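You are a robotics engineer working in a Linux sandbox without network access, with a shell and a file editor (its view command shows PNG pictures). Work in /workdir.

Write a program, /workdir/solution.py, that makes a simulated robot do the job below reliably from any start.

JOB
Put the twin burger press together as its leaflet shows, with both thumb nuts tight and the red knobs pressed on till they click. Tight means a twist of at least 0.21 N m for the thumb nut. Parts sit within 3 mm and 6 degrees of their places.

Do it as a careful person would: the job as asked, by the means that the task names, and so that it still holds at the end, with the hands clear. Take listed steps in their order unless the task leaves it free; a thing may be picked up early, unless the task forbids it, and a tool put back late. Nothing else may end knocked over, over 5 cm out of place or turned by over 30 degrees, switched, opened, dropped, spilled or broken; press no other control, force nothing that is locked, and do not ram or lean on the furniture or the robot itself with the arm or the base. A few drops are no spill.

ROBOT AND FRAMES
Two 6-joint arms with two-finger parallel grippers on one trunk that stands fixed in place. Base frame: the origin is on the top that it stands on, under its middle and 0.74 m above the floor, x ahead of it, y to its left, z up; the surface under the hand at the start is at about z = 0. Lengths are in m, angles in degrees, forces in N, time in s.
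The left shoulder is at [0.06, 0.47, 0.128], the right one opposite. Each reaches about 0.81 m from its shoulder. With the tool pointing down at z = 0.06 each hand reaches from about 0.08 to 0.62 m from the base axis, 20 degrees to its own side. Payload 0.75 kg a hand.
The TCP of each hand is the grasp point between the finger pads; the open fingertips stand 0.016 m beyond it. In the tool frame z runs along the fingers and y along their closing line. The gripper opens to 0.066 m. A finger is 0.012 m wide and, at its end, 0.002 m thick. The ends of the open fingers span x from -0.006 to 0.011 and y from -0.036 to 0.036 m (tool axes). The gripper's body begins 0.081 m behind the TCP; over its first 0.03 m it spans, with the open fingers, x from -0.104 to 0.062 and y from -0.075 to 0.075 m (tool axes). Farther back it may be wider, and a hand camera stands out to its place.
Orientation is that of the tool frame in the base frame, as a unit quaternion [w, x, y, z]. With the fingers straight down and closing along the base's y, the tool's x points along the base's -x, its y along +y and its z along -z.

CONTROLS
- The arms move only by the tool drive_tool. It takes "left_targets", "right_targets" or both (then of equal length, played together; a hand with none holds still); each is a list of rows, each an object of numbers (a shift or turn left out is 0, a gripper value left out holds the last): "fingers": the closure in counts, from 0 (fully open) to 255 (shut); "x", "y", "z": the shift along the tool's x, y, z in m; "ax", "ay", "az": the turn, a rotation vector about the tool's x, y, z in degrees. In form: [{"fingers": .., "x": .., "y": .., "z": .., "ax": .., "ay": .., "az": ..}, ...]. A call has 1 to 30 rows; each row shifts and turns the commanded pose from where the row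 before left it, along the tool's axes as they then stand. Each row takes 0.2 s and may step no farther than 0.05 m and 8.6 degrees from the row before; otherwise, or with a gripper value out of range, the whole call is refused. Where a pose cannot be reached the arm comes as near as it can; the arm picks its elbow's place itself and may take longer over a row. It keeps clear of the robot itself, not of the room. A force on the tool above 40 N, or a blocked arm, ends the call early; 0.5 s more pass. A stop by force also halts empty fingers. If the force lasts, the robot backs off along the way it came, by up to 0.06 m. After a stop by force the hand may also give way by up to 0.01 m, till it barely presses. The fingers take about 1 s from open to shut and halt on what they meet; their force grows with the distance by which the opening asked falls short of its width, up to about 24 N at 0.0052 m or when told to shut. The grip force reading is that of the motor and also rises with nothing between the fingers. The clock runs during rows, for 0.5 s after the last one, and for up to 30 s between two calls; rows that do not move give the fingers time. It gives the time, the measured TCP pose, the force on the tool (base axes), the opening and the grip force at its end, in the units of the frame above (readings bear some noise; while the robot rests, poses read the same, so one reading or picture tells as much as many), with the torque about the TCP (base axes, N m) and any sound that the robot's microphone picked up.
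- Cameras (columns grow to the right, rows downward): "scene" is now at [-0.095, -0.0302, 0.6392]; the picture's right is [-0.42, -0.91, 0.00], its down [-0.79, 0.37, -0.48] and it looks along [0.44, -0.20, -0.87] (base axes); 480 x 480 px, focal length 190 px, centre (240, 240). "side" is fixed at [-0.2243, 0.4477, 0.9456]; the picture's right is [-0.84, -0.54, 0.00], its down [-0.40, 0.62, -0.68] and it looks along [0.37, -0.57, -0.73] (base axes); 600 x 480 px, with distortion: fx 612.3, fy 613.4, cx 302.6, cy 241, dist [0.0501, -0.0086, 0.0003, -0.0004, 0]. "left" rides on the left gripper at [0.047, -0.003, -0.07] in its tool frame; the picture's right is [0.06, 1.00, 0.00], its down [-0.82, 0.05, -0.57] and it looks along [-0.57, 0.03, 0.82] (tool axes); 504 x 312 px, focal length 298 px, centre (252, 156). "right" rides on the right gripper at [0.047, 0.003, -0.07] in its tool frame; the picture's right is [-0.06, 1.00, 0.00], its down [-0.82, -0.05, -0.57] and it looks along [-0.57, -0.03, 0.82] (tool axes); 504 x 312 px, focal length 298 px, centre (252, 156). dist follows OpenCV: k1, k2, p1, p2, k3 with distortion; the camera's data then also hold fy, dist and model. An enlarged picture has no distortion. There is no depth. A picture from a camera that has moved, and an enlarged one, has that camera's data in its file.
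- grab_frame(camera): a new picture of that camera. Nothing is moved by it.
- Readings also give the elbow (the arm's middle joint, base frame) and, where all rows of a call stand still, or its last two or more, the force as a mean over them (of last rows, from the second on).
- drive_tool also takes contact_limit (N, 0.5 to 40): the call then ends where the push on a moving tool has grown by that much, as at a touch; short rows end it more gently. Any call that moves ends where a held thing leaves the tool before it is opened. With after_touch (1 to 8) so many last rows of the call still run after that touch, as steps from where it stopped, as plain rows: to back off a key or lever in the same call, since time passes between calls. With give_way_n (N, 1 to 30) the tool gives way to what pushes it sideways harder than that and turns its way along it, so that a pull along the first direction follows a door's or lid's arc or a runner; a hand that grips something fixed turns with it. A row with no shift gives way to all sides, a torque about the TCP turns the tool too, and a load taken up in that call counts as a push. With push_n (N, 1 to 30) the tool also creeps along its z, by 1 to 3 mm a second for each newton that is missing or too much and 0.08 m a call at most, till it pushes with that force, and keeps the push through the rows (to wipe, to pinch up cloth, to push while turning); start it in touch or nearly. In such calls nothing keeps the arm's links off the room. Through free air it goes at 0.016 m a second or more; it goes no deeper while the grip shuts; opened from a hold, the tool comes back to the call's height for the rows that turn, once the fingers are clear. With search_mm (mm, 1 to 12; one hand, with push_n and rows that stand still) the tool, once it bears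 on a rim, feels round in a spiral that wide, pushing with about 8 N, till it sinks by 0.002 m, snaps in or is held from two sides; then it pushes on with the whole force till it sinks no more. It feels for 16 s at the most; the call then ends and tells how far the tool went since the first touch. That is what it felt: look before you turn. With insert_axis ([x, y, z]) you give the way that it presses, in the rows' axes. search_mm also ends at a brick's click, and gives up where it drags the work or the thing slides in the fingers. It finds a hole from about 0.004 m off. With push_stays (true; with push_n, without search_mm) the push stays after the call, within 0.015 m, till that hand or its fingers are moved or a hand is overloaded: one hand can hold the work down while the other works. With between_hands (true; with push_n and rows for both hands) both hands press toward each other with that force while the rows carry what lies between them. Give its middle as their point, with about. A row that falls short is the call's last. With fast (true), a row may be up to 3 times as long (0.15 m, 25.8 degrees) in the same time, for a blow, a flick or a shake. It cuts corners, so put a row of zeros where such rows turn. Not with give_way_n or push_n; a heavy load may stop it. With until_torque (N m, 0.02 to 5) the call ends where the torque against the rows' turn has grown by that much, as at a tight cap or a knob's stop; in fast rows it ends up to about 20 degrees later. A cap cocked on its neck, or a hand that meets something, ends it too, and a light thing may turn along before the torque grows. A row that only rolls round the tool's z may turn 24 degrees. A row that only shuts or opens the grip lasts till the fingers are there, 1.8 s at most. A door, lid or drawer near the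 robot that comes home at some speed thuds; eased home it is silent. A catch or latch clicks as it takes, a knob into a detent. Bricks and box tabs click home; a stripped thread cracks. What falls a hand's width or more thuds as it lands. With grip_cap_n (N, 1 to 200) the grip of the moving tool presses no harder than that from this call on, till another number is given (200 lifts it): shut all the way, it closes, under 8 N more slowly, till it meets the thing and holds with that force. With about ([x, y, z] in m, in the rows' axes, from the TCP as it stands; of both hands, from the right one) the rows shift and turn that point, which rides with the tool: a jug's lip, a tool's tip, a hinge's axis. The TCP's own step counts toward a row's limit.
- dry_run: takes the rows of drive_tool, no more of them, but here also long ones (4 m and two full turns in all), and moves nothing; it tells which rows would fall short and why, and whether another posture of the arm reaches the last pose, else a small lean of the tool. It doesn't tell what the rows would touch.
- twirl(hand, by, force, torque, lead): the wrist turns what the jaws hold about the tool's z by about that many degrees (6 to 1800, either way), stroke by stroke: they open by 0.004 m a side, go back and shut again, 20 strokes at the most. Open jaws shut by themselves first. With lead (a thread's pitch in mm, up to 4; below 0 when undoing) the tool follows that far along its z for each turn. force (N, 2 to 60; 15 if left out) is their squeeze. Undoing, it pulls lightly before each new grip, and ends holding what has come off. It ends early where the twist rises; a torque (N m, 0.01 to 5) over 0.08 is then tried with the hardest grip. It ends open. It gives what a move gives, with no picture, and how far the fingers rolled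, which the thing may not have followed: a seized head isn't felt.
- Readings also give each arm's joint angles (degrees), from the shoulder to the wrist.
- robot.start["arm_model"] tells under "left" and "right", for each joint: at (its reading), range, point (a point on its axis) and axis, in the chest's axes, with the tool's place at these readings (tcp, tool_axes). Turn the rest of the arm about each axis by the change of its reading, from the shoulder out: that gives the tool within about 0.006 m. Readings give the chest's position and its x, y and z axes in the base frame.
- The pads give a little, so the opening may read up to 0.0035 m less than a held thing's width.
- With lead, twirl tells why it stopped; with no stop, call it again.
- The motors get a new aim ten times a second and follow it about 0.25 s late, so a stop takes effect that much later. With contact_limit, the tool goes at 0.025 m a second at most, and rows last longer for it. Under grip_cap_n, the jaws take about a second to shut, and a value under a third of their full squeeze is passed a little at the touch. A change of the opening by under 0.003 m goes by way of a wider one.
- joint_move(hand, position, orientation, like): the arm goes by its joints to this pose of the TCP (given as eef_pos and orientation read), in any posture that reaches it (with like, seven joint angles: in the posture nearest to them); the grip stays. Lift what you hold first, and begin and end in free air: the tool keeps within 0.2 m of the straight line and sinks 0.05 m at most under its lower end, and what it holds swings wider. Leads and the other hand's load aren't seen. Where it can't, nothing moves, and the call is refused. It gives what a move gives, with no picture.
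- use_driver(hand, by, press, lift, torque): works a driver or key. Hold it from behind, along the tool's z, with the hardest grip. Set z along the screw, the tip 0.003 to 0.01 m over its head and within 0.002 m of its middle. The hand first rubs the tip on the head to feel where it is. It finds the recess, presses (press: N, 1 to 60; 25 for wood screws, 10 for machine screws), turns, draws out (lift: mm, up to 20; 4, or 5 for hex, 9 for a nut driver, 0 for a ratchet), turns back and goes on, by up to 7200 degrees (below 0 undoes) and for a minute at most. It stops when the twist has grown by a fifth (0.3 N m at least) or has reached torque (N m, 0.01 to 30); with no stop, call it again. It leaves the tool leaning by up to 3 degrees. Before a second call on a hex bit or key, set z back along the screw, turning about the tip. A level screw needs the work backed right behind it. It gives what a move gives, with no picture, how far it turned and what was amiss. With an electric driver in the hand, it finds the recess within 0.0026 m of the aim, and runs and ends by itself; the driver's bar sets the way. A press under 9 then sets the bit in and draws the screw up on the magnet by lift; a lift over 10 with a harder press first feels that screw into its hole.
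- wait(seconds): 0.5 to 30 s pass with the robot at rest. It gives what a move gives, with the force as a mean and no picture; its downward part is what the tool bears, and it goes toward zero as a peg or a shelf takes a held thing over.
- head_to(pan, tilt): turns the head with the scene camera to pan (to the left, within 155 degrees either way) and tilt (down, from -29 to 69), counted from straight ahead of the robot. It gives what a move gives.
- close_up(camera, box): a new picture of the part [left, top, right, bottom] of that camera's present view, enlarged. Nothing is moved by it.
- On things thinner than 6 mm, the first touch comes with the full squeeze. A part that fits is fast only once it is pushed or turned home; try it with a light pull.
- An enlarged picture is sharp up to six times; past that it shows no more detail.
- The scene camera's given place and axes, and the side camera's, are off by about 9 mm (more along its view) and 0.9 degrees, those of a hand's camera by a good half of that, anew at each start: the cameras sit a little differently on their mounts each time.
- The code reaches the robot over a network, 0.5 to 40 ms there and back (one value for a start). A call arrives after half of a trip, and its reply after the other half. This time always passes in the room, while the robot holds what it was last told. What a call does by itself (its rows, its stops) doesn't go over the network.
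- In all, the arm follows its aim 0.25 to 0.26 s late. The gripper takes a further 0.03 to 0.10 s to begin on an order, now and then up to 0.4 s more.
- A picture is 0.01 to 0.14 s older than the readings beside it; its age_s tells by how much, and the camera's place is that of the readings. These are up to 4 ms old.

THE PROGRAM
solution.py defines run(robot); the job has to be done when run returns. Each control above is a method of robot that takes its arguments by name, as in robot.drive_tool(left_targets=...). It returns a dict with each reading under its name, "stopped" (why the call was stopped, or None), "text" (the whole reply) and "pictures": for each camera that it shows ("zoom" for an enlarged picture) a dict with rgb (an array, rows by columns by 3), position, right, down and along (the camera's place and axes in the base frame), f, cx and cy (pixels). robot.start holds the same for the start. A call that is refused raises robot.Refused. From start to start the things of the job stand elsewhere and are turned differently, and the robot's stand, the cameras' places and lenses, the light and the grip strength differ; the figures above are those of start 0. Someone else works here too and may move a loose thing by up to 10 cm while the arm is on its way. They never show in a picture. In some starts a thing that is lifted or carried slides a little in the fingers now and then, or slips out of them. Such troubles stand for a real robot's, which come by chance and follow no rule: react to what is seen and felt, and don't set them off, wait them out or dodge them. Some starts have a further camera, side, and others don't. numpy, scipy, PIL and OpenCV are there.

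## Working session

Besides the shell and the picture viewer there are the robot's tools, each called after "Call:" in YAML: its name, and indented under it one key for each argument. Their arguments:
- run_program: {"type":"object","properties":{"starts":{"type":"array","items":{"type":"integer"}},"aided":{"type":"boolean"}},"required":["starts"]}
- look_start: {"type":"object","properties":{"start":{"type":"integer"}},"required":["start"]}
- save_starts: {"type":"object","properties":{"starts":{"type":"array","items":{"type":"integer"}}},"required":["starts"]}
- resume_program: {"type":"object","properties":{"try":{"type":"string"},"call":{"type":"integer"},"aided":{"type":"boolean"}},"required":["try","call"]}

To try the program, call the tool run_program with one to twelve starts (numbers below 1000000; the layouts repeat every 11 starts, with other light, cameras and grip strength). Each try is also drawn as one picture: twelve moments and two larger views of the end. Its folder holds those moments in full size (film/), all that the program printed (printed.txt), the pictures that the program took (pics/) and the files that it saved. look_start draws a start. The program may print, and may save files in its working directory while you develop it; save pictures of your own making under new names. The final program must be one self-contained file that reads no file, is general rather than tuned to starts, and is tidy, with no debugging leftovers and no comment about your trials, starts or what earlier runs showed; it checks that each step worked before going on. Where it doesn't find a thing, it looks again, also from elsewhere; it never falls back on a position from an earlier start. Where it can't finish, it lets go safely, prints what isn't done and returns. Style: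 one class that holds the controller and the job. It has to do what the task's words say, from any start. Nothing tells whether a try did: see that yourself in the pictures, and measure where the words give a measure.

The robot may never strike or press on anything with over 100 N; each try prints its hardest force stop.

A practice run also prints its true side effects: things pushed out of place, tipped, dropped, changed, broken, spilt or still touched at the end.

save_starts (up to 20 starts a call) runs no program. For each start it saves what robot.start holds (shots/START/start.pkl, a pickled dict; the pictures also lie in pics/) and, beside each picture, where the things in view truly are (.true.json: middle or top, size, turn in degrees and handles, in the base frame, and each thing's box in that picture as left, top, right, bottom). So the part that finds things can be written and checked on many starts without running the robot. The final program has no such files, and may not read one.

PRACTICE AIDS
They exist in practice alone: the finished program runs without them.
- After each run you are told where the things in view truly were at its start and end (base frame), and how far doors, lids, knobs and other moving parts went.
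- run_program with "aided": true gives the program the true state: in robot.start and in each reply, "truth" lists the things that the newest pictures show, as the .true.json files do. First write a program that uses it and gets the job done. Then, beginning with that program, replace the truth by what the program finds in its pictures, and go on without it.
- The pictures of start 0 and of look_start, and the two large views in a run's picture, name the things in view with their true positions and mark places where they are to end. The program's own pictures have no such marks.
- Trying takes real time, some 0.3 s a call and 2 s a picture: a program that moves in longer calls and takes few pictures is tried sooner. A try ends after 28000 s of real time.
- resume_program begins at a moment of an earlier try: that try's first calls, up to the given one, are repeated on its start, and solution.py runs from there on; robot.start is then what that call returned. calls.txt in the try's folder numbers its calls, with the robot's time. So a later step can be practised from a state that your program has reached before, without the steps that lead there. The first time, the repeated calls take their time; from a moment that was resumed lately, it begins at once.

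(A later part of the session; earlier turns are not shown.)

View /tmp/m.jpg

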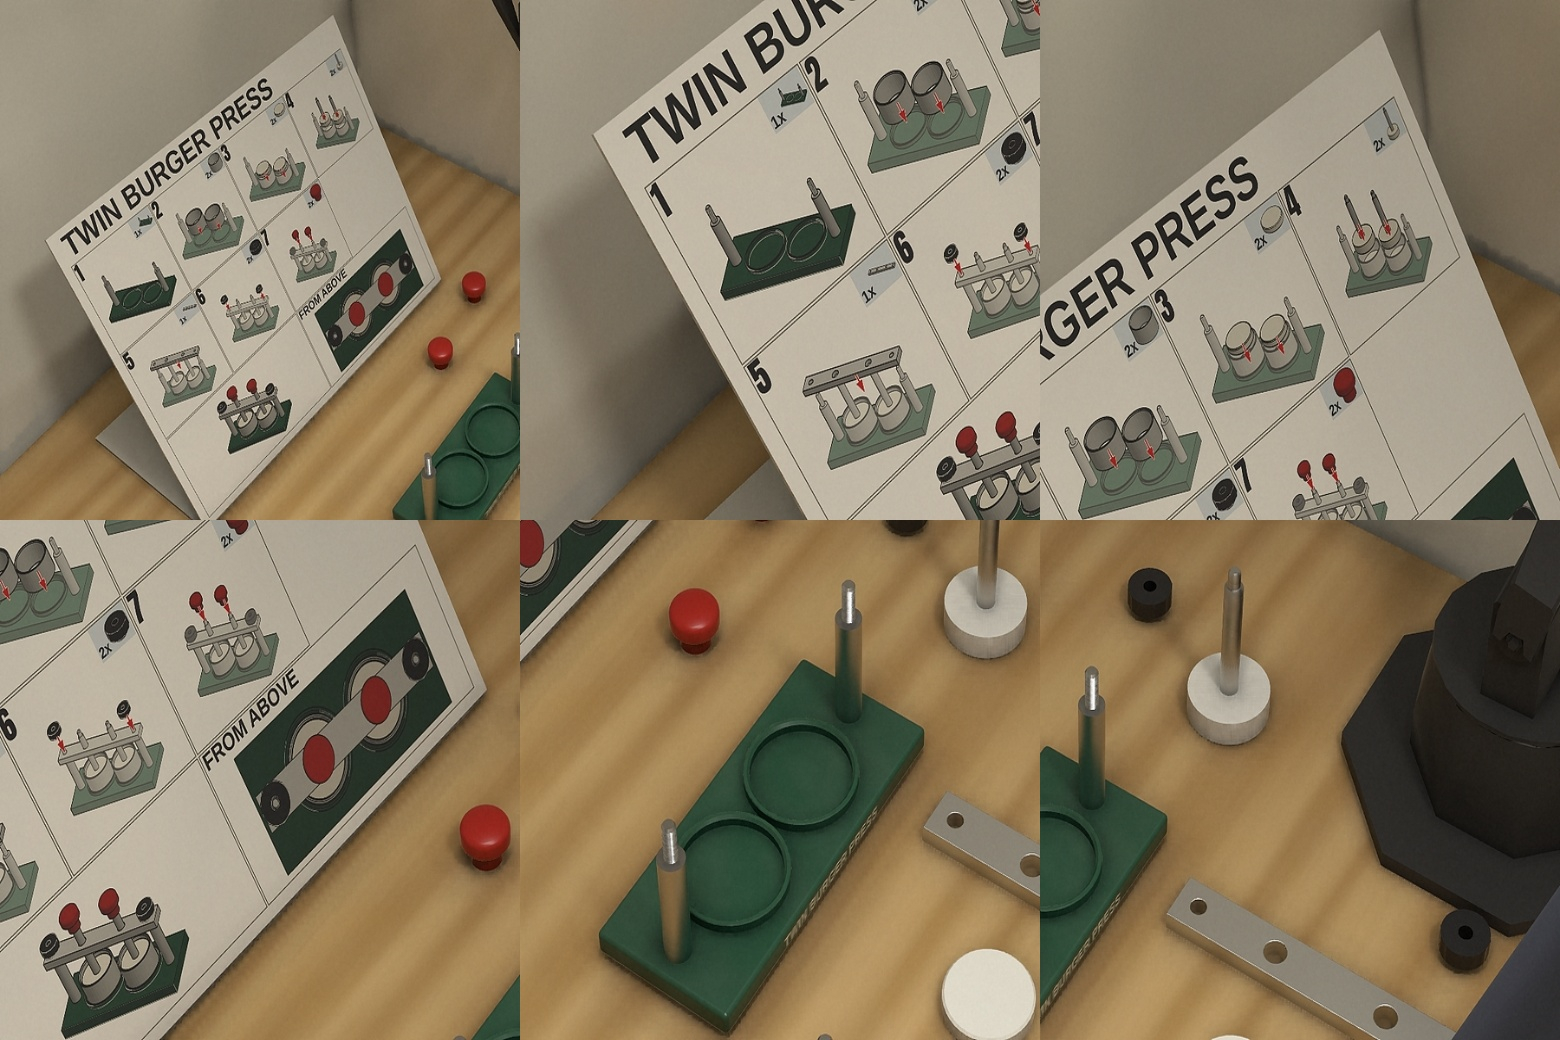

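Call:
run_program:
  starts: [100,101,102,103,104,105,106,107,108,109,110]

```text
start 100: the program ran to its end; ended at 1203 s after 937 calls; force stops 0; side effects: none; picture: runs/065_start100/film.png
truly, at the start (base frame, m): press base middle [0.26, -0.176, 0.051], turned -92.0 degrees; press bridge middle [0.058, -0.16, 0.005], turned 148.0 degrees; mould ring middle [0.278, 0.097, 0.016], turned 138.0 degrees; mould disc middle [0.385, 0.095, 0.005], turned -8.0 degrees; press plunger middle [0.173, -0.36, 0.047], turned 40.0 degrees; mould ring middle [0.397, -0.037, 0.016], turned 97.0 degrees; mould disc middle [0.191, 0.076, 0.005], turned -98.0 degrees; press plunger middle [0.231, -0.479, 0.047], turned -174.0 degrees; thumb nut middle [0.047, -0.338, 0.008], turned -101.0 degrees; push knob middle [0.301, -0.332, 0.013], turned -109.0 degrees; thumb nut middle [0.347, -0.194, 0.008], turned 27.0 degrees; push knob middle [0.352, -0.465, 0.013], turned 35.0 degrees; burger press leaflet middle [0.566, -0.174, 0.133], turned -93.0 degrees; pump spout middle [0.369, 0.178, 0.011], turned -90.0 degrees; pump spout middle [0.259, 0.178, 0.011], turned -90.0 degrees; pump barrel middle [0.369, 0.265, 0.067], turned 90.0 degrees
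truly, at the end (base frame, m): press base middle [0.258, -0.176, 0.051], turned -92.0 degrees; press bridge middle [0.257, -0.176, 0.085], turned 88.0 degrees; mould ring middle [0.26, -0.14, 0.033], turned 130.0 degrees; mould disc middle [0.26, -0.139, 0.022], turned -150.0 degrees; press plunger middle [0.26, -0.139, 0.074], turned 127.0 degrees; mould ring middle [0.257, -0.211, 0.033], turned 158.0 degrees; mould disc middle [0.257, -0.211, 0.022], turned -92.0 degrees; press plunger middle [0.256, -0.211, 0.074], turned -97.0 degrees; thumb nut middle [0.255, -0.264, 0.097], turned -145.0 degrees; push knob middle [0.26, -0.139, 0.125], turned -173.0 degrees; thumb nut middle [0.262, -0.088, 0.097], turned -104.0 degrees; push knob middle [0.256, -0.211, 0.125], turned 103.0 degrees; pump barrel middle [0.369, 0.265, 0.067], turned 90.0 degrees; pump spout middle [0.369, 0.178, 0.011], turned -90.0 degrees; pump barrel middle [0.321, 0.265, 0.067], turned 90.0 degrees; pump plunger middle [0.273, 0.265, 0.061], turned 90.0 degrees
Setback with a ring: the ring is not where it was.
Setback with a bridge: the arm stopped: stopped in row 14 (right hand): the held thing left the tool; the commanded pose is now the measured one.
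The press is put together.

start 101: the program ran to its end; ended at 1199 s after 930 calls; force stops 0; side effects: none; picture: runs/065_start101/film.png
truly, at the start (base frame, m): press base middle [0.34, -0.202, 0.051], turned 96.0 degrees; press bridge middle [0.037, -0.3, 0.005], turned 86.0 degrees; mould ring middle [0.149, -0.043, 0.016], turned -151.0 degrees; mould disc middle [0.224, -0.186, 0.005], turned -105.0 degrees; press plunger middle [0.16, -0.573, 0.047], turned -58.0 degrees; mould ring middle [0.22, 0.054, 0.016], turned -176.0 degrees; mould disc middle [0.394, 0.007, 0.005], turned -170.0 degrees; press plunger middle [0.165, -0.402, 0.047], turned 108.0 degrees; thumb nut middle [0.486, -0.439, 0.008], turned -6.0 degrees; push knob middle [0.2, -0.334, 0.013], turned -147.0 degrees; thumb nut middle [0.39, -0.478, 0.008], turned -165.0 degrees; push knob middle [0.326, -0.507, 0.013], turned 119.0 degrees; mustard jar middle [0.34, 0.515, 0.053], turned -93.0 degrees; ketchup jar middle [0.24, 0.515, 0.053], turned -86.0 degrees; pump stand middle [0.333, 0.36, 0.02], turned -90.0 degrees; screw collar middle [0.325, 0.603, 0.009], turned 90.0 degrees
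truly, at the end (base frame, m): press base middle [0.335, -0.203, 0.051], turned 96.0 degrees; press bridge middle [0.334, -0.202, 0.085], turned 96.0 degrees; mould ring middle [0.339, -0.238, 0.033], turned -175.0 degrees; mould disc middle [0.339, -0.238, 0.022], turned -66.0 degrees; press plunger middle [0.339, -0.238, 0.074], turned 56.0 degrees; mould ring middle [0.331, -0.167, 0.033], turned 66.0 degrees; mould disc middle [0.332, -0.166, 0.022], turned 55.0 degrees; press plunger middle [0.331, -0.166, 0.074], turned 25.0 degrees; thumb nut middle [0.326, -0.115, 0.097], turned -93.0 degrees; push knob middle [0.332, -0.166, 0.125], turned 81.0 degrees; thumb nut middle [0.345, -0.29, 0.097], turned -143.0 degrees; push knob middle [0.339, -0.238, 0.125], turned -155.0 degrees; mustard jar middle [0.34, 0.515, 0.053], turned -93.0 degrees; ketchup jar middle [0.24, 0.515, 0.053], turned -86.0 degrees; pump stand middle [0.333, 0.36, 0.02], turned -90.0 degrees; pump barrel middle [0.419, 0.215, 0.067], turned 90.0 degrees
Setback with a plunger: something has been moved.
The press is put together.

start 102: the program ran to its end; ended at 1102 s after 846 calls; force stops 0; side effects: none; picture: runs/065_start102/film.png
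truly, at the start (base frame, m): press base middle [0.239, -0.25, 0.051], turned -85.0 degrees; press bridge middle [0.316, 0.026, 0.005], turned -33.0 degrees; mould ring middle [0.359, -0.244, 0.016], turned -102.0 degrees; mould disc middle [0.095, 0.016, 0.005], turned 113.0 degrees; press plunger middle [0.268, -0.455, 0.047], turned 170.0 degrees; mould ring middle [0.082, -0.3, 0.016], turned 158.0 degrees; mould disc middle [0.087, -0.132, 0.005], turned 146.0 degrees; press plunger middle [0.375, -0.145, 0.047], turned 161.0 degrees; thumb nut middle [0.184, -0.514, 0.008], turned 81.0 degrees; push knob middle [0.335, -0.368, 0.013], turned -174.0 degrees; thumb nut middle [0.304, -0.531, 0.008], turned 118.0 degrees; push knob middle [0.37, -0.449, 0.013], turned 3.0 degrees; mustard jar middle [0.29, 0.565, 0.053], turned -93.0 degrees; pump stand middle [0.283, 0.41, 0.02], turned -90.0 degrees; sauce pump leaflet middle [0.599, 0.41, 0.133], turned -90.0 degrees; pump barrel middle [0.369, 0.265, 0.067], turned 90.0 degrees
truly, at the end (base frame, m): press base middle [0.237, -0.25, 0.051], turned -85.0 degrees; press bridge middle [0.236, -0.25, 0.085], turned -85.0 degrees; mould ring middle [0.234, -0.214, 0.033], turned 176.0 degrees; mould disc middle [0.234, -0.214, 0.022], turned -18.0 degrees; press plunger middle [0.241, -0.285, 0.074], turned -143.0 degrees; mould ring middle [0.24, -0.286, 0.033], turned 146.0 degrees; mould disc middle [0.241, -0.286, 0.022], turned 159.0 degrees; press plunger middle [0.234, -0.213, 0.074], turned 47.0 degrees; thumb nut middle [0.245, -0.338, 0.097], turned 122.0 degrees; push knob middle [0.234, -0.213, 0.125], turned 106.0 degrees; thumb nut middle [0.228, -0.163, 0.097], turned -6.0 degrees; push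 knob middle [0.241, -0.285, 0.125], turned 100.0 degrees; mustard jar middle [0.29, 0.565, 0.053], turned -93.0 degrees; pump stand middle [0.283, 0.41, 0.02], turned -90.0 degrees; sauce pump leaflet middle [0.599, 0.41, 0.133], turned -90.0 degrees; pump barrel middle [0.369, 0.265, 0.067], turned 90.0 degrees
Setback with a nut: the arm stopped: stopped in row 24 (right hand): the held thing left the tool; the commanded pose is now the measured one.
Setback with a nut: there is no room to turn the nut.
The press is put together.

start 103: the program ran to its end; ended at 1174 s after 913 calls; force stops 0; side effects: none; picture: runs/065_start103/film.png
truly, at the start (base frame, m): press base middle [0.192, -0.173, 0.051], turned -16.0 degrees; press bridge middle [0.398, -0.017, 0.005], turned -87.0 degrees; mould ring middle [0.357, -0.303, 0.016], turned 26.0 degrees; mould disc middle [0.32, 0.099, 0.005], turned 172.0 degrees; press plunger middle [0.212, -0.021, 0.047], turned -147.0 degrees; mould ring middle [0.328, 0.001, 0.016], turned -100.0 degrees; mould disc middle [0.22, 0.095, 0.005], turned 48.0 degrees; press plunger middle [0.108, -0.301, 0.047], turned -123.0 degrees; thumb nut middle [0.005, -0.355, 0.008], turned -100.0 degrees; push knob middle [0.495, -0.429, 0.013], turned -101.0 degrees; thumb nut middle [0.323, -0.485, 0.008], turned -38.0 degrees; push knob middle [0.198, -0.426, 0.013], turned -134.0 degrees; pump stand middle [0.332, 0.41, 0.02], turned -90.0 degrees; pump barrel middle [0.419, 0.265, 0.067], turned 90.0 degrees; pump barrel middle [0.371, 0.265, 0.067], turned 90.0 degrees; pump plunger middle [0.323, 0.265, 0.061], turned 90.0 degrees
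truly, at the end (base frame, m): press base middle [0.191, -0.175, 0.051], turned -16.0 degrees; press bridge middle [0.191, -0.175, 0.085], turned 164.0 degrees; mould ring middle [0.226, -0.185, 0.033], turned 118.0 degrees; mould disc middle [0.158, -0.164, 0.022], turned 139.0 degrees; press plunger middle [0.226, -0.184, 0.074], turned -71.0 degrees; mould ring middle [0.157, -0.165, 0.033], turned -138.0 degrees; mould disc middle [0.226, -0.184, 0.022], turned 92.0 degrees; press plunger middle [0.157, -0.164, 0.074], turned -28.0 degrees; thumb nut middle [0.107, -0.15, 0.097], turned 63.0 degrees; push knob middle [0.226, -0.184, 0.125], turned 123.0 degrees; thumb nut middle [0.276, -0.199, 0.097], turned 83.0 degrees; push knob middle [0.157, -0.164, 0.125], turned -165.0 degrees; pump stand middle [0.332, 0.41, 0.02], turned -90.0 degrees; pump barrel middle [0.419, 0.265, 0.067], turned 90.0 degrees; pump barrel middle [0.371, 0.265, 0.067], turned 90.0 degrees; pump plunger middle [0.323, 0.265, 0.061], turned 90.0 degrees
Setback with a ring: the arm stopped: stopped in row 7 (right hand): the held thing left the tool; the commanded pose is now the measured one.
The press is put together.

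start 104: the program ran to its end; ended at 1095 s after 880 calls; force stops 0; side effects: none; picture: runs/065_start104/film.png
truly, at the start (base frame, m): press base middle [0.223, -0.216, 0.051], turned -5.0 degrees; press bridge middle [0.408, -0.284, 0.005], turned -75.0 degrees; mould ring middle [0.074, -0.094, 0.016], turned 93.0 degrees; mould disc middle [0.195, 0.071, 0.005], turned 80.0 degrees; press plunger middle [0.148, -0.379, 0.047], turned -83.0 degrees; mould ring middle [0.24, -0.064, 0.016], turned -153.0 degrees; mould disc middle [0.396, -0.114, 0.005], turned 85.0 degrees; press plunger middle [0.387, -0.47, 0.047], turned 87.0 degrees; thumb nut middle [0.234, -0.309, 0.008], turned 92.0 degrees; push knob middle [0.195, -0.507, 0.013], turned -141.0 degrees; thumb nut middle [0.255, -0.419, 0.008], turned 137.0 degrees; push knob middle [0.405, -0.585, 0.013], turned -40.0 degrees; pump spout middle [0.309, 0.128, 0.011], turned -90.0 degrees; valve ball middle [0.217, 0.167, 0.019], turned 90.0 degrees; pump plunger middle [0.275, 0.215, 0.061], turned 90.0 degrees; pump plunger middle [0.323, 0.215, 0.061], turned 90.0 degrees
truly, at the end (base frame, m): press base middle [0.222, -0.218, 0.051], turned -6.0 degrees; press bridge middle [0.222, -0.218, 0.085], turned 174.0 degrees; mould ring middle [0.187, -0.214, 0.033], turned 23.0 degrees; mould disc middle [0.258, -0.222, 0.022], turned 121.0 degrees; press plunger middle [0.187, -0.214, 0.074], turned -124.0 degrees; mould ring middle [0.258, -0.222, 0.033], turned -81.0 degrees; mould disc middle [0.187, -0.215, 0.022], turned 91.0 degrees; press plunger middle [0.258, -0.221, 0.074], turned -122.0 degrees; thumb nut middle [0.135, -0.21, 0.097], turned 134.0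 degrees; push knob middle [0.187, -0.214, 0.125], turned -114.0 degrees; thumb nut middle [0.31, -0.227, 0.097], turned -117.0 degrees; push knob middle [0.258, -0.221, 0.125], turned 53.0 degrees; mustard jar middle [0.34, 0.515, 0.053], turned -93.0 degrees; ketchup jar middle [0.24, 0.515, 0.053], turned -86.0 degrees; pump stand middle [0.333, 0.36, 0.02], turned -90.0 degrees; drip pan middle [0.216, 0.36, 0.008], turned -92.0 degrees
The press is put together.

start 105: the program ran to its end; ended at 965 s after 771 calls; force stops 0; side effects: none; picture: runs/065_start105/film.png
truly, at the start (base frame, m): press base middle [0.303, -0.265, 0.051], turned -93.0 degrees; press bridge middle [0.212, -0.268, 0.005], turned -89.0 degrees; mould ring middle [0.319, -0.104, 0.016], turned 90.0 degrees; mould disc middle [0.289, -0.005, 0.005], turned 26.0 degrees; press plunger middle [0.311, -0.502, 0.047], turned 116.0 degrees; mould ring middle [0.101, -0.288, 0.016], turned 144.0 degrees; mould disc middle [0.15, 0.115, 0.005], turned -43.0 degrees; press plunger middle [0.158, -0.548, 0.047], turned -123.0 degrees; thumb nut middle [0.401, -0.219, 0.008], turned -122.0 degrees; push knob middle [0.399, -0.364, 0.013], turned 172.0 degrees; thumb nut middle [0.361, -0.42, 0.008], turned -23.0 degrees; push knob middle [0.499, -0.457, 0.013], turned 34.0 degrees; pump spout middle [0.309, 0.128, 0.011], turned -90.0 degrees; pump plunger middle [0.275, 0.215, 0.061], turned 90.0 degrees; pump plunger middle [0.323, 0.215, 0.061], turned 90.0 degrees; valve ball middle [0.217, 0.167, 0.019], turned 90.0 degrees
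truly, at the end (base frame, m): press base middle [0.297, -0.267, 0.051], turned -93.0 degrees; press bridge middle [0.296, -0.267, 0.085], turned -93.0 degrees; mould ring middle [0.295, -0.303, 0.033], turned 75.0 degrees; mould disc middle [0.296, -0.302, 0.022], turned 8.0 degrees; press plunger middle [0.299, -0.231, 0.074], turned 49.0 degrees; mould ring middle [0.299, -0.23, 0.033], turned 12.0 degrees; mould disc middle [0.299, -0.23, 0.022], turned 154.0 degrees; press plunger middle [0.295, -0.303, 0.074], turned -25.0 degrees; thumb nut middle [0.301, -0.179, 0.097], turned 47.0 degrees; push knob middle [0.299, -0.231, 0.125], turned 80.0 degrees; thumb nut middle [0.292, -0.354, 0.097], turned 9.0 degrees; push knob middle [0.295, -0.303, 0.125], turned 102.0 degrees; pump stand middle [0.333, 0.36, 0.02], turned -90.0 degrees; drip pan middle [0.216, 0.36, 0.008], turned -92.0 degrees; pump barrel middle [0.371, 0.215, 0.067], turned 90.0 degrees; pump plunger middle [0.323, 0.215, 0.061], turned 90.0 degrees
The press is put together.

start 106: the program ran to its end; ended at 984 s after 788 calls; force stops 0; side effects: none; picture: runs/065_start106/film.png
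truly, at the start (base frame, m): press base middle [0.306, -0.248, 0.051], turned -95.0 degrees; press bridge middle [0.203, -0.233, 0.005], turned -88.0 degrees; mould ring middle [0.071, -0.191, 0.016], turned 72.0 degrees; mould disc middle [0.234, -0.063, 0.005], turned 45.0 degrees; press plunger middle [0.517, -0.5, 0.047], turned 49.0 degrees; mould ring middle [0.415, -0.185, 0.016], turned -125.0 degrees; mould disc middle [0.358, 0.071, 0.005], turned 88.0 degrees; press plunger middle [0.421, -0.475, 0.047], turned 48.0 degrees; thumb nut middle [0.219, -0.429, 0.008], turned 157.0 degrees; push knob middle [0.415, -0.279, 0.013], turned 158.0 degrees; thumb nut middle [0.43, -0.342, 0.008], turned -112.0 degrees; push knob middle [0.248, -0.572, 0.013], turned -147.0 degrees; mustard jar middle [0.34, 0.515, 0.053], turned -93.0 degrees; pump stand middle [0.333, 0.36, 0.02], turned -90.0 degrees; ketchup jar middle [0.24, 0.515, 0.053], turned -86.0 degrees; pump barrel middle [0.419, 0.215, 0.067], turned 90.0 degrees
truly, at the end (base frame, m): press base middle [0.301, -0.248, 0.051], turned -93.0 degrees; press bridge middle [0.301, -0.247, 0.085], turned -93.0 degrees; mould ring middle [0.303, -0.212, 0.033], turned -69.0 degrees; mould disc middle [0.299, -0.283, 0.022], turned 63.0 degrees; press plunger middle [0.299, -0.283, 0.074], turned 107.0 degrees; mould ring middle [0.3, -0.284, 0.033], turned -117.0 degrees; mould disc middle [0.304, -0.212, 0.022], turned -82.0 degrees; press plunger middle [0.303, -0.211, 0.074], turned -23.0 degrees; thumb nut middle [0.297, -0.336, 0.097], turned -126.0 degrees; push knob middle [0.303, -0.211, 0.125], turned 56.0 degrees; thumb nut middle [0.305, -0.16, 0.097], turned 58.0 degrees; push knob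 middle [0.299, -0.283, 0.125], turned -139.0 degrees; mustard jar middle [0.34, 0.515, 0.053], turned -93.0 degrees; pump stand middle [0.333, 0.36, 0.02], turned -90.0 degrees; pump barrel middle [0.419, 0.215, 0.067], turned 90.0 degrees; pump barrel middle [0.371, 0.215, 0.067], turned 90.0 degrees
The press is put together.

start 107: the program ran to its end; ended at 2017 s after 1221 calls; force stops 1, the hardest at 43 N; side effects: none; picture: runs/065_start107/film.png
truly, at the start (base frame, m): press base middle [0.211, -0.104, 0.051], turned 1.0 degrees; press bridge middle [0.085, -0.288, 0.005], turned 87.0 degrees; mould ring middle [0.39, -0.023, 0.016], turned -26.0 degrees; mould disc middle [0.432, -0.178, 0.005], turned 141.0 degrees; press plunger middle [0.312, -0.355, 0.047], turned 84.0 degrees; mould ring middle [0.437, -0.334, 0.016], turned 105.0 degrees; mould disc middle [0.297, 0.008, 0.005], turned 84.0 degrees; press plunger middle [0.23, -0.541, 0.047], turned -53.0 degrees; thumb nut middle [0.457, -0.443, 0.008], turned -173.0 degrees; push knob middle [0.184, -0.352, 0.013], turned 67.0 degrees; thumb nut middle [0.201, -0.442, 0.008], turned 54.0 degrees; push knob middle [0.3, -0.28, 0.013], turned -126.0 degrees; pump spout middle [0.309, 0.128, 0.011], turned -90.0 degrees; pump plunger middle [0.275, 0.215, 0.061], turned 90.0 degrees; pump plunger middle [0.323, 0.215, 0.061], turned 90.0 degrees; pump barrel middle [0.371, 0.215, 0.067], turned 90.0 degrees
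truly, at the end (base frame, m): press base middle [0.211, -0.104, 0.051], turned 1.0 degrees; press bridge middle [0.085, -0.288, 0.005], turned 87.0 degrees; mould ring middle [0.175, -0.104, 0.033], turned -37.0 degrees; mould disc middle [0.175, -0.103, 0.022], turned -38.0 degrees; press plunger middle [0.312, -0.355, 0.047], turned 84.0 degrees; mould ring middle [0.248, -0.104, 0.033], turned -135.0 degrees; mould disc middle [0.186, -0.169, 0.014], turned -59.0 degrees; press plunger middle [0.323, -0.466, 0.047], turned -25.0 degrees; thumb nut middle [0.457, -0.443, 0.008], turned -173.0 degrees; push knob middle [0.184, -0.352, 0.013], turned 67.0 degrees; thumb nut middle [0.201, -0.442, 0.008], turned 54.0 degrees; push knob middle [0.3, -0.28, 0.013], turned -126.0 degrees; mustard jar middle [0.34, 0.515, 0.053], turned -93.0 degrees; ketchup jar middle [0.24, 0.515, 0.053], turned -86.0 degrees; pump stand middle [0.333, 0.36, 0.02], turned -90.0 degrees; drip pan middle [0.216, 0.36, 0.008], turned -92.0 degrees
Setback with a disc: the disc has shifted in the fingers.
Setback with a disc: the arm stopped: stopped in row 18 (right hand): the held thing left the tool; the commanded pose is now the measured one.
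Setback with a disc: the disc has shifted in the fingers.
Setback with a disc: the arm stopped: stopped in row 6 (right hand): the force on the tool passed its limit at 43 N (the readings are from after the stop); the commanded pose is now the measured one.
Setback with a disc: the disc has shifted in the fingers.
Setback with a disc: the disc does not go in.
Setback with a disc: something has been moved.
Setback with a disc: the disc is not where it was.
Setback with a disc: the disc is not where it was.
Setback with a disc: the disc is not where it was.
Setback with a disc: the disc is not where it was.
Setback with a disc: the disc is not where it was.
Setback with a disc: the disc is not where it was.
Setback with a disc: the disc is not where it was.
Setback with a disc: the disc is not where it was.
Giving up: the disc could not be fitted.
Not fitted: disc, plunger, plunger, bridge, nut, nut, knob, knob.

start 108: the program ran to its end; ended at 1152 s after 913 calls; force stops 0; side effects: none; picture: runs/065_start108/film.png
truly, at the start (base frame, m): press base middle [0.333, -0.275, 0.051], turned -86.0 degrees; press bridge middle [0.093, -0.167, 0.005], turned 143.0 degrees; mould ring middle [0.515, 0.013, 0.016], turned 21.0 degrees; mould disc middle [0.311, 0.075, 0.005], turned -96.0 degrees; press plunger middle [0.224, -0.427, 0.047], turned 34.0 degrees; mould ring middle [0.288, -0.062, 0.016], turned 100.0 degrees; mould disc middle [0.125, -0.038, 0.005], turned -168.0 degrees; press plunger middle [0.392, -0.506, 0.047], turned 88.0 degrees; thumb nut middle [0.266, -0.514, 0.008], turned 14.0 degrees; push knob middle [0.158, -0.295, 0.013], turned -99.0 degrees; thumb nut middle [0.244, -0.353, 0.008], turned -115.0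 degrees; push knob middle [0.378, -0.429, 0.013], turned -95.0 degrees; pump stand middle [0.332, 0.41, 0.02], turned -90.0 degrees; pump barrel middle [0.419, 0.265, 0.067], turned 90.0 degrees; pump barrel middle [0.371, 0.265, 0.067], turned 90.0 degrees; pump plunger middle [0.323, 0.265, 0.061], turned 90.0 degrees
truly, at the end (base frame, m): press base middle [0.333, -0.274, 0.051], turned -86.0 degrees; press bridge middle [0.332, -0.274, 0.085], turned 94.0 degrees; mould ring middle [0.33, -0.238, 0.033], turned -54.0 degrees; mould disc middle [0.33, -0.238, 0.022], turned 21.0 degrees; press plunger middle [0.33, -0.238, 0.074], turned -41.0 degrees; mould ring middle [0.335, -0.31, 0.033], turned 94.0 degrees; mould disc middle [0.334, -0.31, 0.022], turned -135.0 degrees; press plunger middle [0.335, -0.31, 0.074], turned 122.0 degrees; thumb nut middle [0.339, -0.362, 0.097], turned 19.0 degrees; push knob middle [0.33, -0.238, 0.125], turned 127.0 degrees; thumb nut middle [0.326, -0.187, 0.097], turned 13.0 degrees; push knob middle [0.335, -0.31, 0.125], turned 0.0 degrees; pump stand middle [0.332, 0.41, 0.02], turned -90.0 degrees; pump barrel middle [0.419, 0.265, 0.067], turned 90.0 degrees; pump barrel middle [0.371, 0.265, 0.067], turned 90.0 degrees; pump plunger middle [0.323, 0.265, 0.061], turned 90.0 degrees
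Setback with a disc: the disc has shifted in the fingers.
The press is put together.

start 109: the program ran to its end; ended at 1216 s after 975 calls; force stops 0; side effects: none; picture: runs/065_start109/film.png
truly, at the start (base frame, m): press base middle [0.252, -0.171, 0.051], turned -92.0 degrees; press bridge middle [0.147, -0.105, 0.005], turned 84.0 degrees; mould ring middle [0.355, -0.075, 0.016], turned -170.0 degrees; mould disc middle [0.092, 0.12, 0.005], turned 26.0 degrees; press plunger middle [0.195, -0.537, 0.047], turned 153.0 degrees; mould ring middle [0.37, -0.266, 0.016], turned -102.0 degrees; mould disc middle [0.059, -0.254, 0.005], turned 1.0 degrees; press plunger middle [0.379, -0.415, 0.047], turned -69.0 degrees; thumb nut middle [0.207, -0.35, 0.008], turned 175.0 degrees; push knob middle [0.357, -0.524, 0.013], turned -105.0 degrees; thumb nut middle [0.19, -0.454, 0.008], turned -88.0 degrees; push knob middle [0.459, -0.457, 0.013], turned 162.0 degrees; mustard jar middle [0.29, 0.565, 0.053], turned -93.0 degrees; pump stand middle [0.283, 0.41, 0.02], turned -90.0 degrees; sauce pump leaflet middle [0.599, 0.41, 0.133], turned -90.0 degrees; pump barrel middle [0.369, 0.265, 0.067], turned 90.0 degrees
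truly, at the end (base frame, m): press base middle [0.25, -0.171, 0.051], turned -93.0 degrees; press bridge middle [0.249, -0.172, 0.085], turned 87.0 degrees; mould ring middle [0.251, -0.136, 0.033], turned 72.0 degrees; mould disc middle [0.252, -0.135, 0.022], turned -157.0 degrees; press plunger middle [0.248, -0.208, 0.074], turned -138.0 degrees; mould ring middle [0.247, -0.208, 0.033], turned -83.0 degrees; mould disc middle [0.248, -0.208, 0.022], turned -12.0 degrees; press plunger middle [0.252, -0.136, 0.074], turned 106.0 degrees; thumb nut middle [0.254, -0.084, 0.097], turned 89.0 degrees; push knob middle [0.248, -0.208, 0.125], turned -98.0 degrees; thumb nut middle [0.245, -0.259, 0.097], turned -62.0 degrees; push knob middle [0.252, -0.136, 0.125], turned 90.0 degrees; mustard jar middle [0.29, 0.565, 0.053], turned -93.0 degrees; pump stand middle [0.283, 0.41, 0.02], turned -90.0 degrees; sauce pump leaflet middle [0.599, 0.41, 0.133], turned -90.0 degrees; pump barrel middle [0.369, 0.265, 0.067], turned 90.0 degrees
Setback with a ring: the ring is not where it was.
Setback with a plunger: the plunger has shifted in the fingers.
The press is put together.

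start 110: the program ran to its end; ended at 1080 s after 858 calls; force stops 0; side effects: none; picture: runs/065_start110/film.png
truly, at the start (base frame, m): press base middle [0.265, -0.21, 0.051], turned -90.0 degrees; press bridge middle [0.089, -0.279, 0.005], turned -180.0 degrees; mould ring middle [0.319, 0.08, 0.016], turned -7.0 degrees; mould disc middle [0.33, -0.006, 0.005], turned 10.0 degrees; press plunger middle [0.136, -0.077, 0.047], turned 132.0 degrees; mould ring middle [0.159, 0.114, 0.016], turned -7.0 degrees; mould disc middle [0.109, -0.2, 0.005], turned -34.0 degrees; press plunger middle [0.235, -0.411, 0.047], turned -27.0 degrees; thumb nut middle [0.318, -0.45, 0.008], turned -168.0 degrees; push knob middle [0.382, -0.3, 0.013], turned -65.0 degrees; thumb nut middle [0.036, -0.345, 0.008], turned -17.0 degrees; push knob middle [0.403, -0.405, 0.013], turned 122.0 degrees; mustard jar middle [0.29, 0.565, 0.053], turned -93.0 degrees; pump stand middle [0.283, 0.41, 0.02], turned -90.0 degrees; sauce pump leaflet middle [0.599, 0.41, 0.133], turned -90.0 degrees; pump barrel middle [0.369, 0.265, 0.067], turned 90.0 degrees
truly, at the end (base frame, m): press base middle [0.263, -0.211, 0.051], turned -90.0 degrees; press bridge middle [0.263, -0.211, 0.085], turned -90.0 degrees; mould ring middle [0.263, -0.246, 0.033], turned -18.0 degrees; mould disc middle [0.265, -0.175, 0.022], turned -112.0 degrees; press plunger middle [0.264, -0.175, 0.074], turned -18.0 degrees; mould ring middle [0.264, -0.175, 0.033], turned -32.0 degrees; mould disc middle [0.264, -0.246, 0.022], turned -45.0 degrees; press plunger middle [0.263, -0.247, 0.074], turned 24.0 degrees; thumb nut middle [0.262, -0.299, 0.097], turned -146.0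 degrees; push knob middle [0.264, -0.175, 0.125], turned -165.0 degrees; thumb nut middle [0.263, -0.123, 0.097], turned 112.0 degrees; push knob middle [0.263, -0.247, 0.125], turned 144.0 degrees; mustard jar middle [0.29, 0.565, 0.053], turned -93.0 degrees; pump stand middle [0.283, 0.41, 0.02], turned -90.0 degrees; sauce pump leaflet middle [0.599, 0.41, 0.133], turned -90.0 degrees; pump barrel middle [0.369, 0.265, 0.067], turned 90.0 degrees
Setback with a ring: the ring is not where it was.
The press is put together.
```

```bash
cd /workdir; cmp solution.py keep_v6.py && echo same; wc -l solution.py; ls runs/065_start107; cat runs/065_start107/printed.txt | head -60; wc -l runs/065_start107/calls.txt; ls runs/065_start107/pics | wc -l
```

```text
same
1771 solution.py
calls.txt
film
film.png
pics
printed.txt
solution.py
Setback with a disc: the disc has shifted in the fingers.
Setback with a disc: the arm stopped: stopped in row 18 (right hand): the held thing left the tool; the commanded pose is now the measured one.
Setback with a disc: the disc has shifted in the fingers.
Setback with a disc: the arm stopped: stopped in row 6 (right hand): the force on the tool passed its limit at 43 N (the readings are from after the stop); the commanded pose is now the measured one.
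Setback with a disc: the disc has shifted in the fingers.
Setback with a disc: the disc does not go in.
Setback with a disc: something has been moved.
Setback with a disc: the disc is not where it was.
Setback with a disc: the disc is not where it was.
Setback with a disc: the disc is not where it was.
Setback with a disc: the disc is not where it was.
Setback with a disc: the disc is not where it was.
Setback with a disc: the disc is not where it was.
Setback with a disc: the disc is not where it was.
Setback with a disc: the disc is not where it was.
Giving up: the disc could not be fitted.
Not fitted: disc, plunger, plunger, bridge, nut, nut, knob, knob.
1221 runs/065_start107/calls.txt
1026
```

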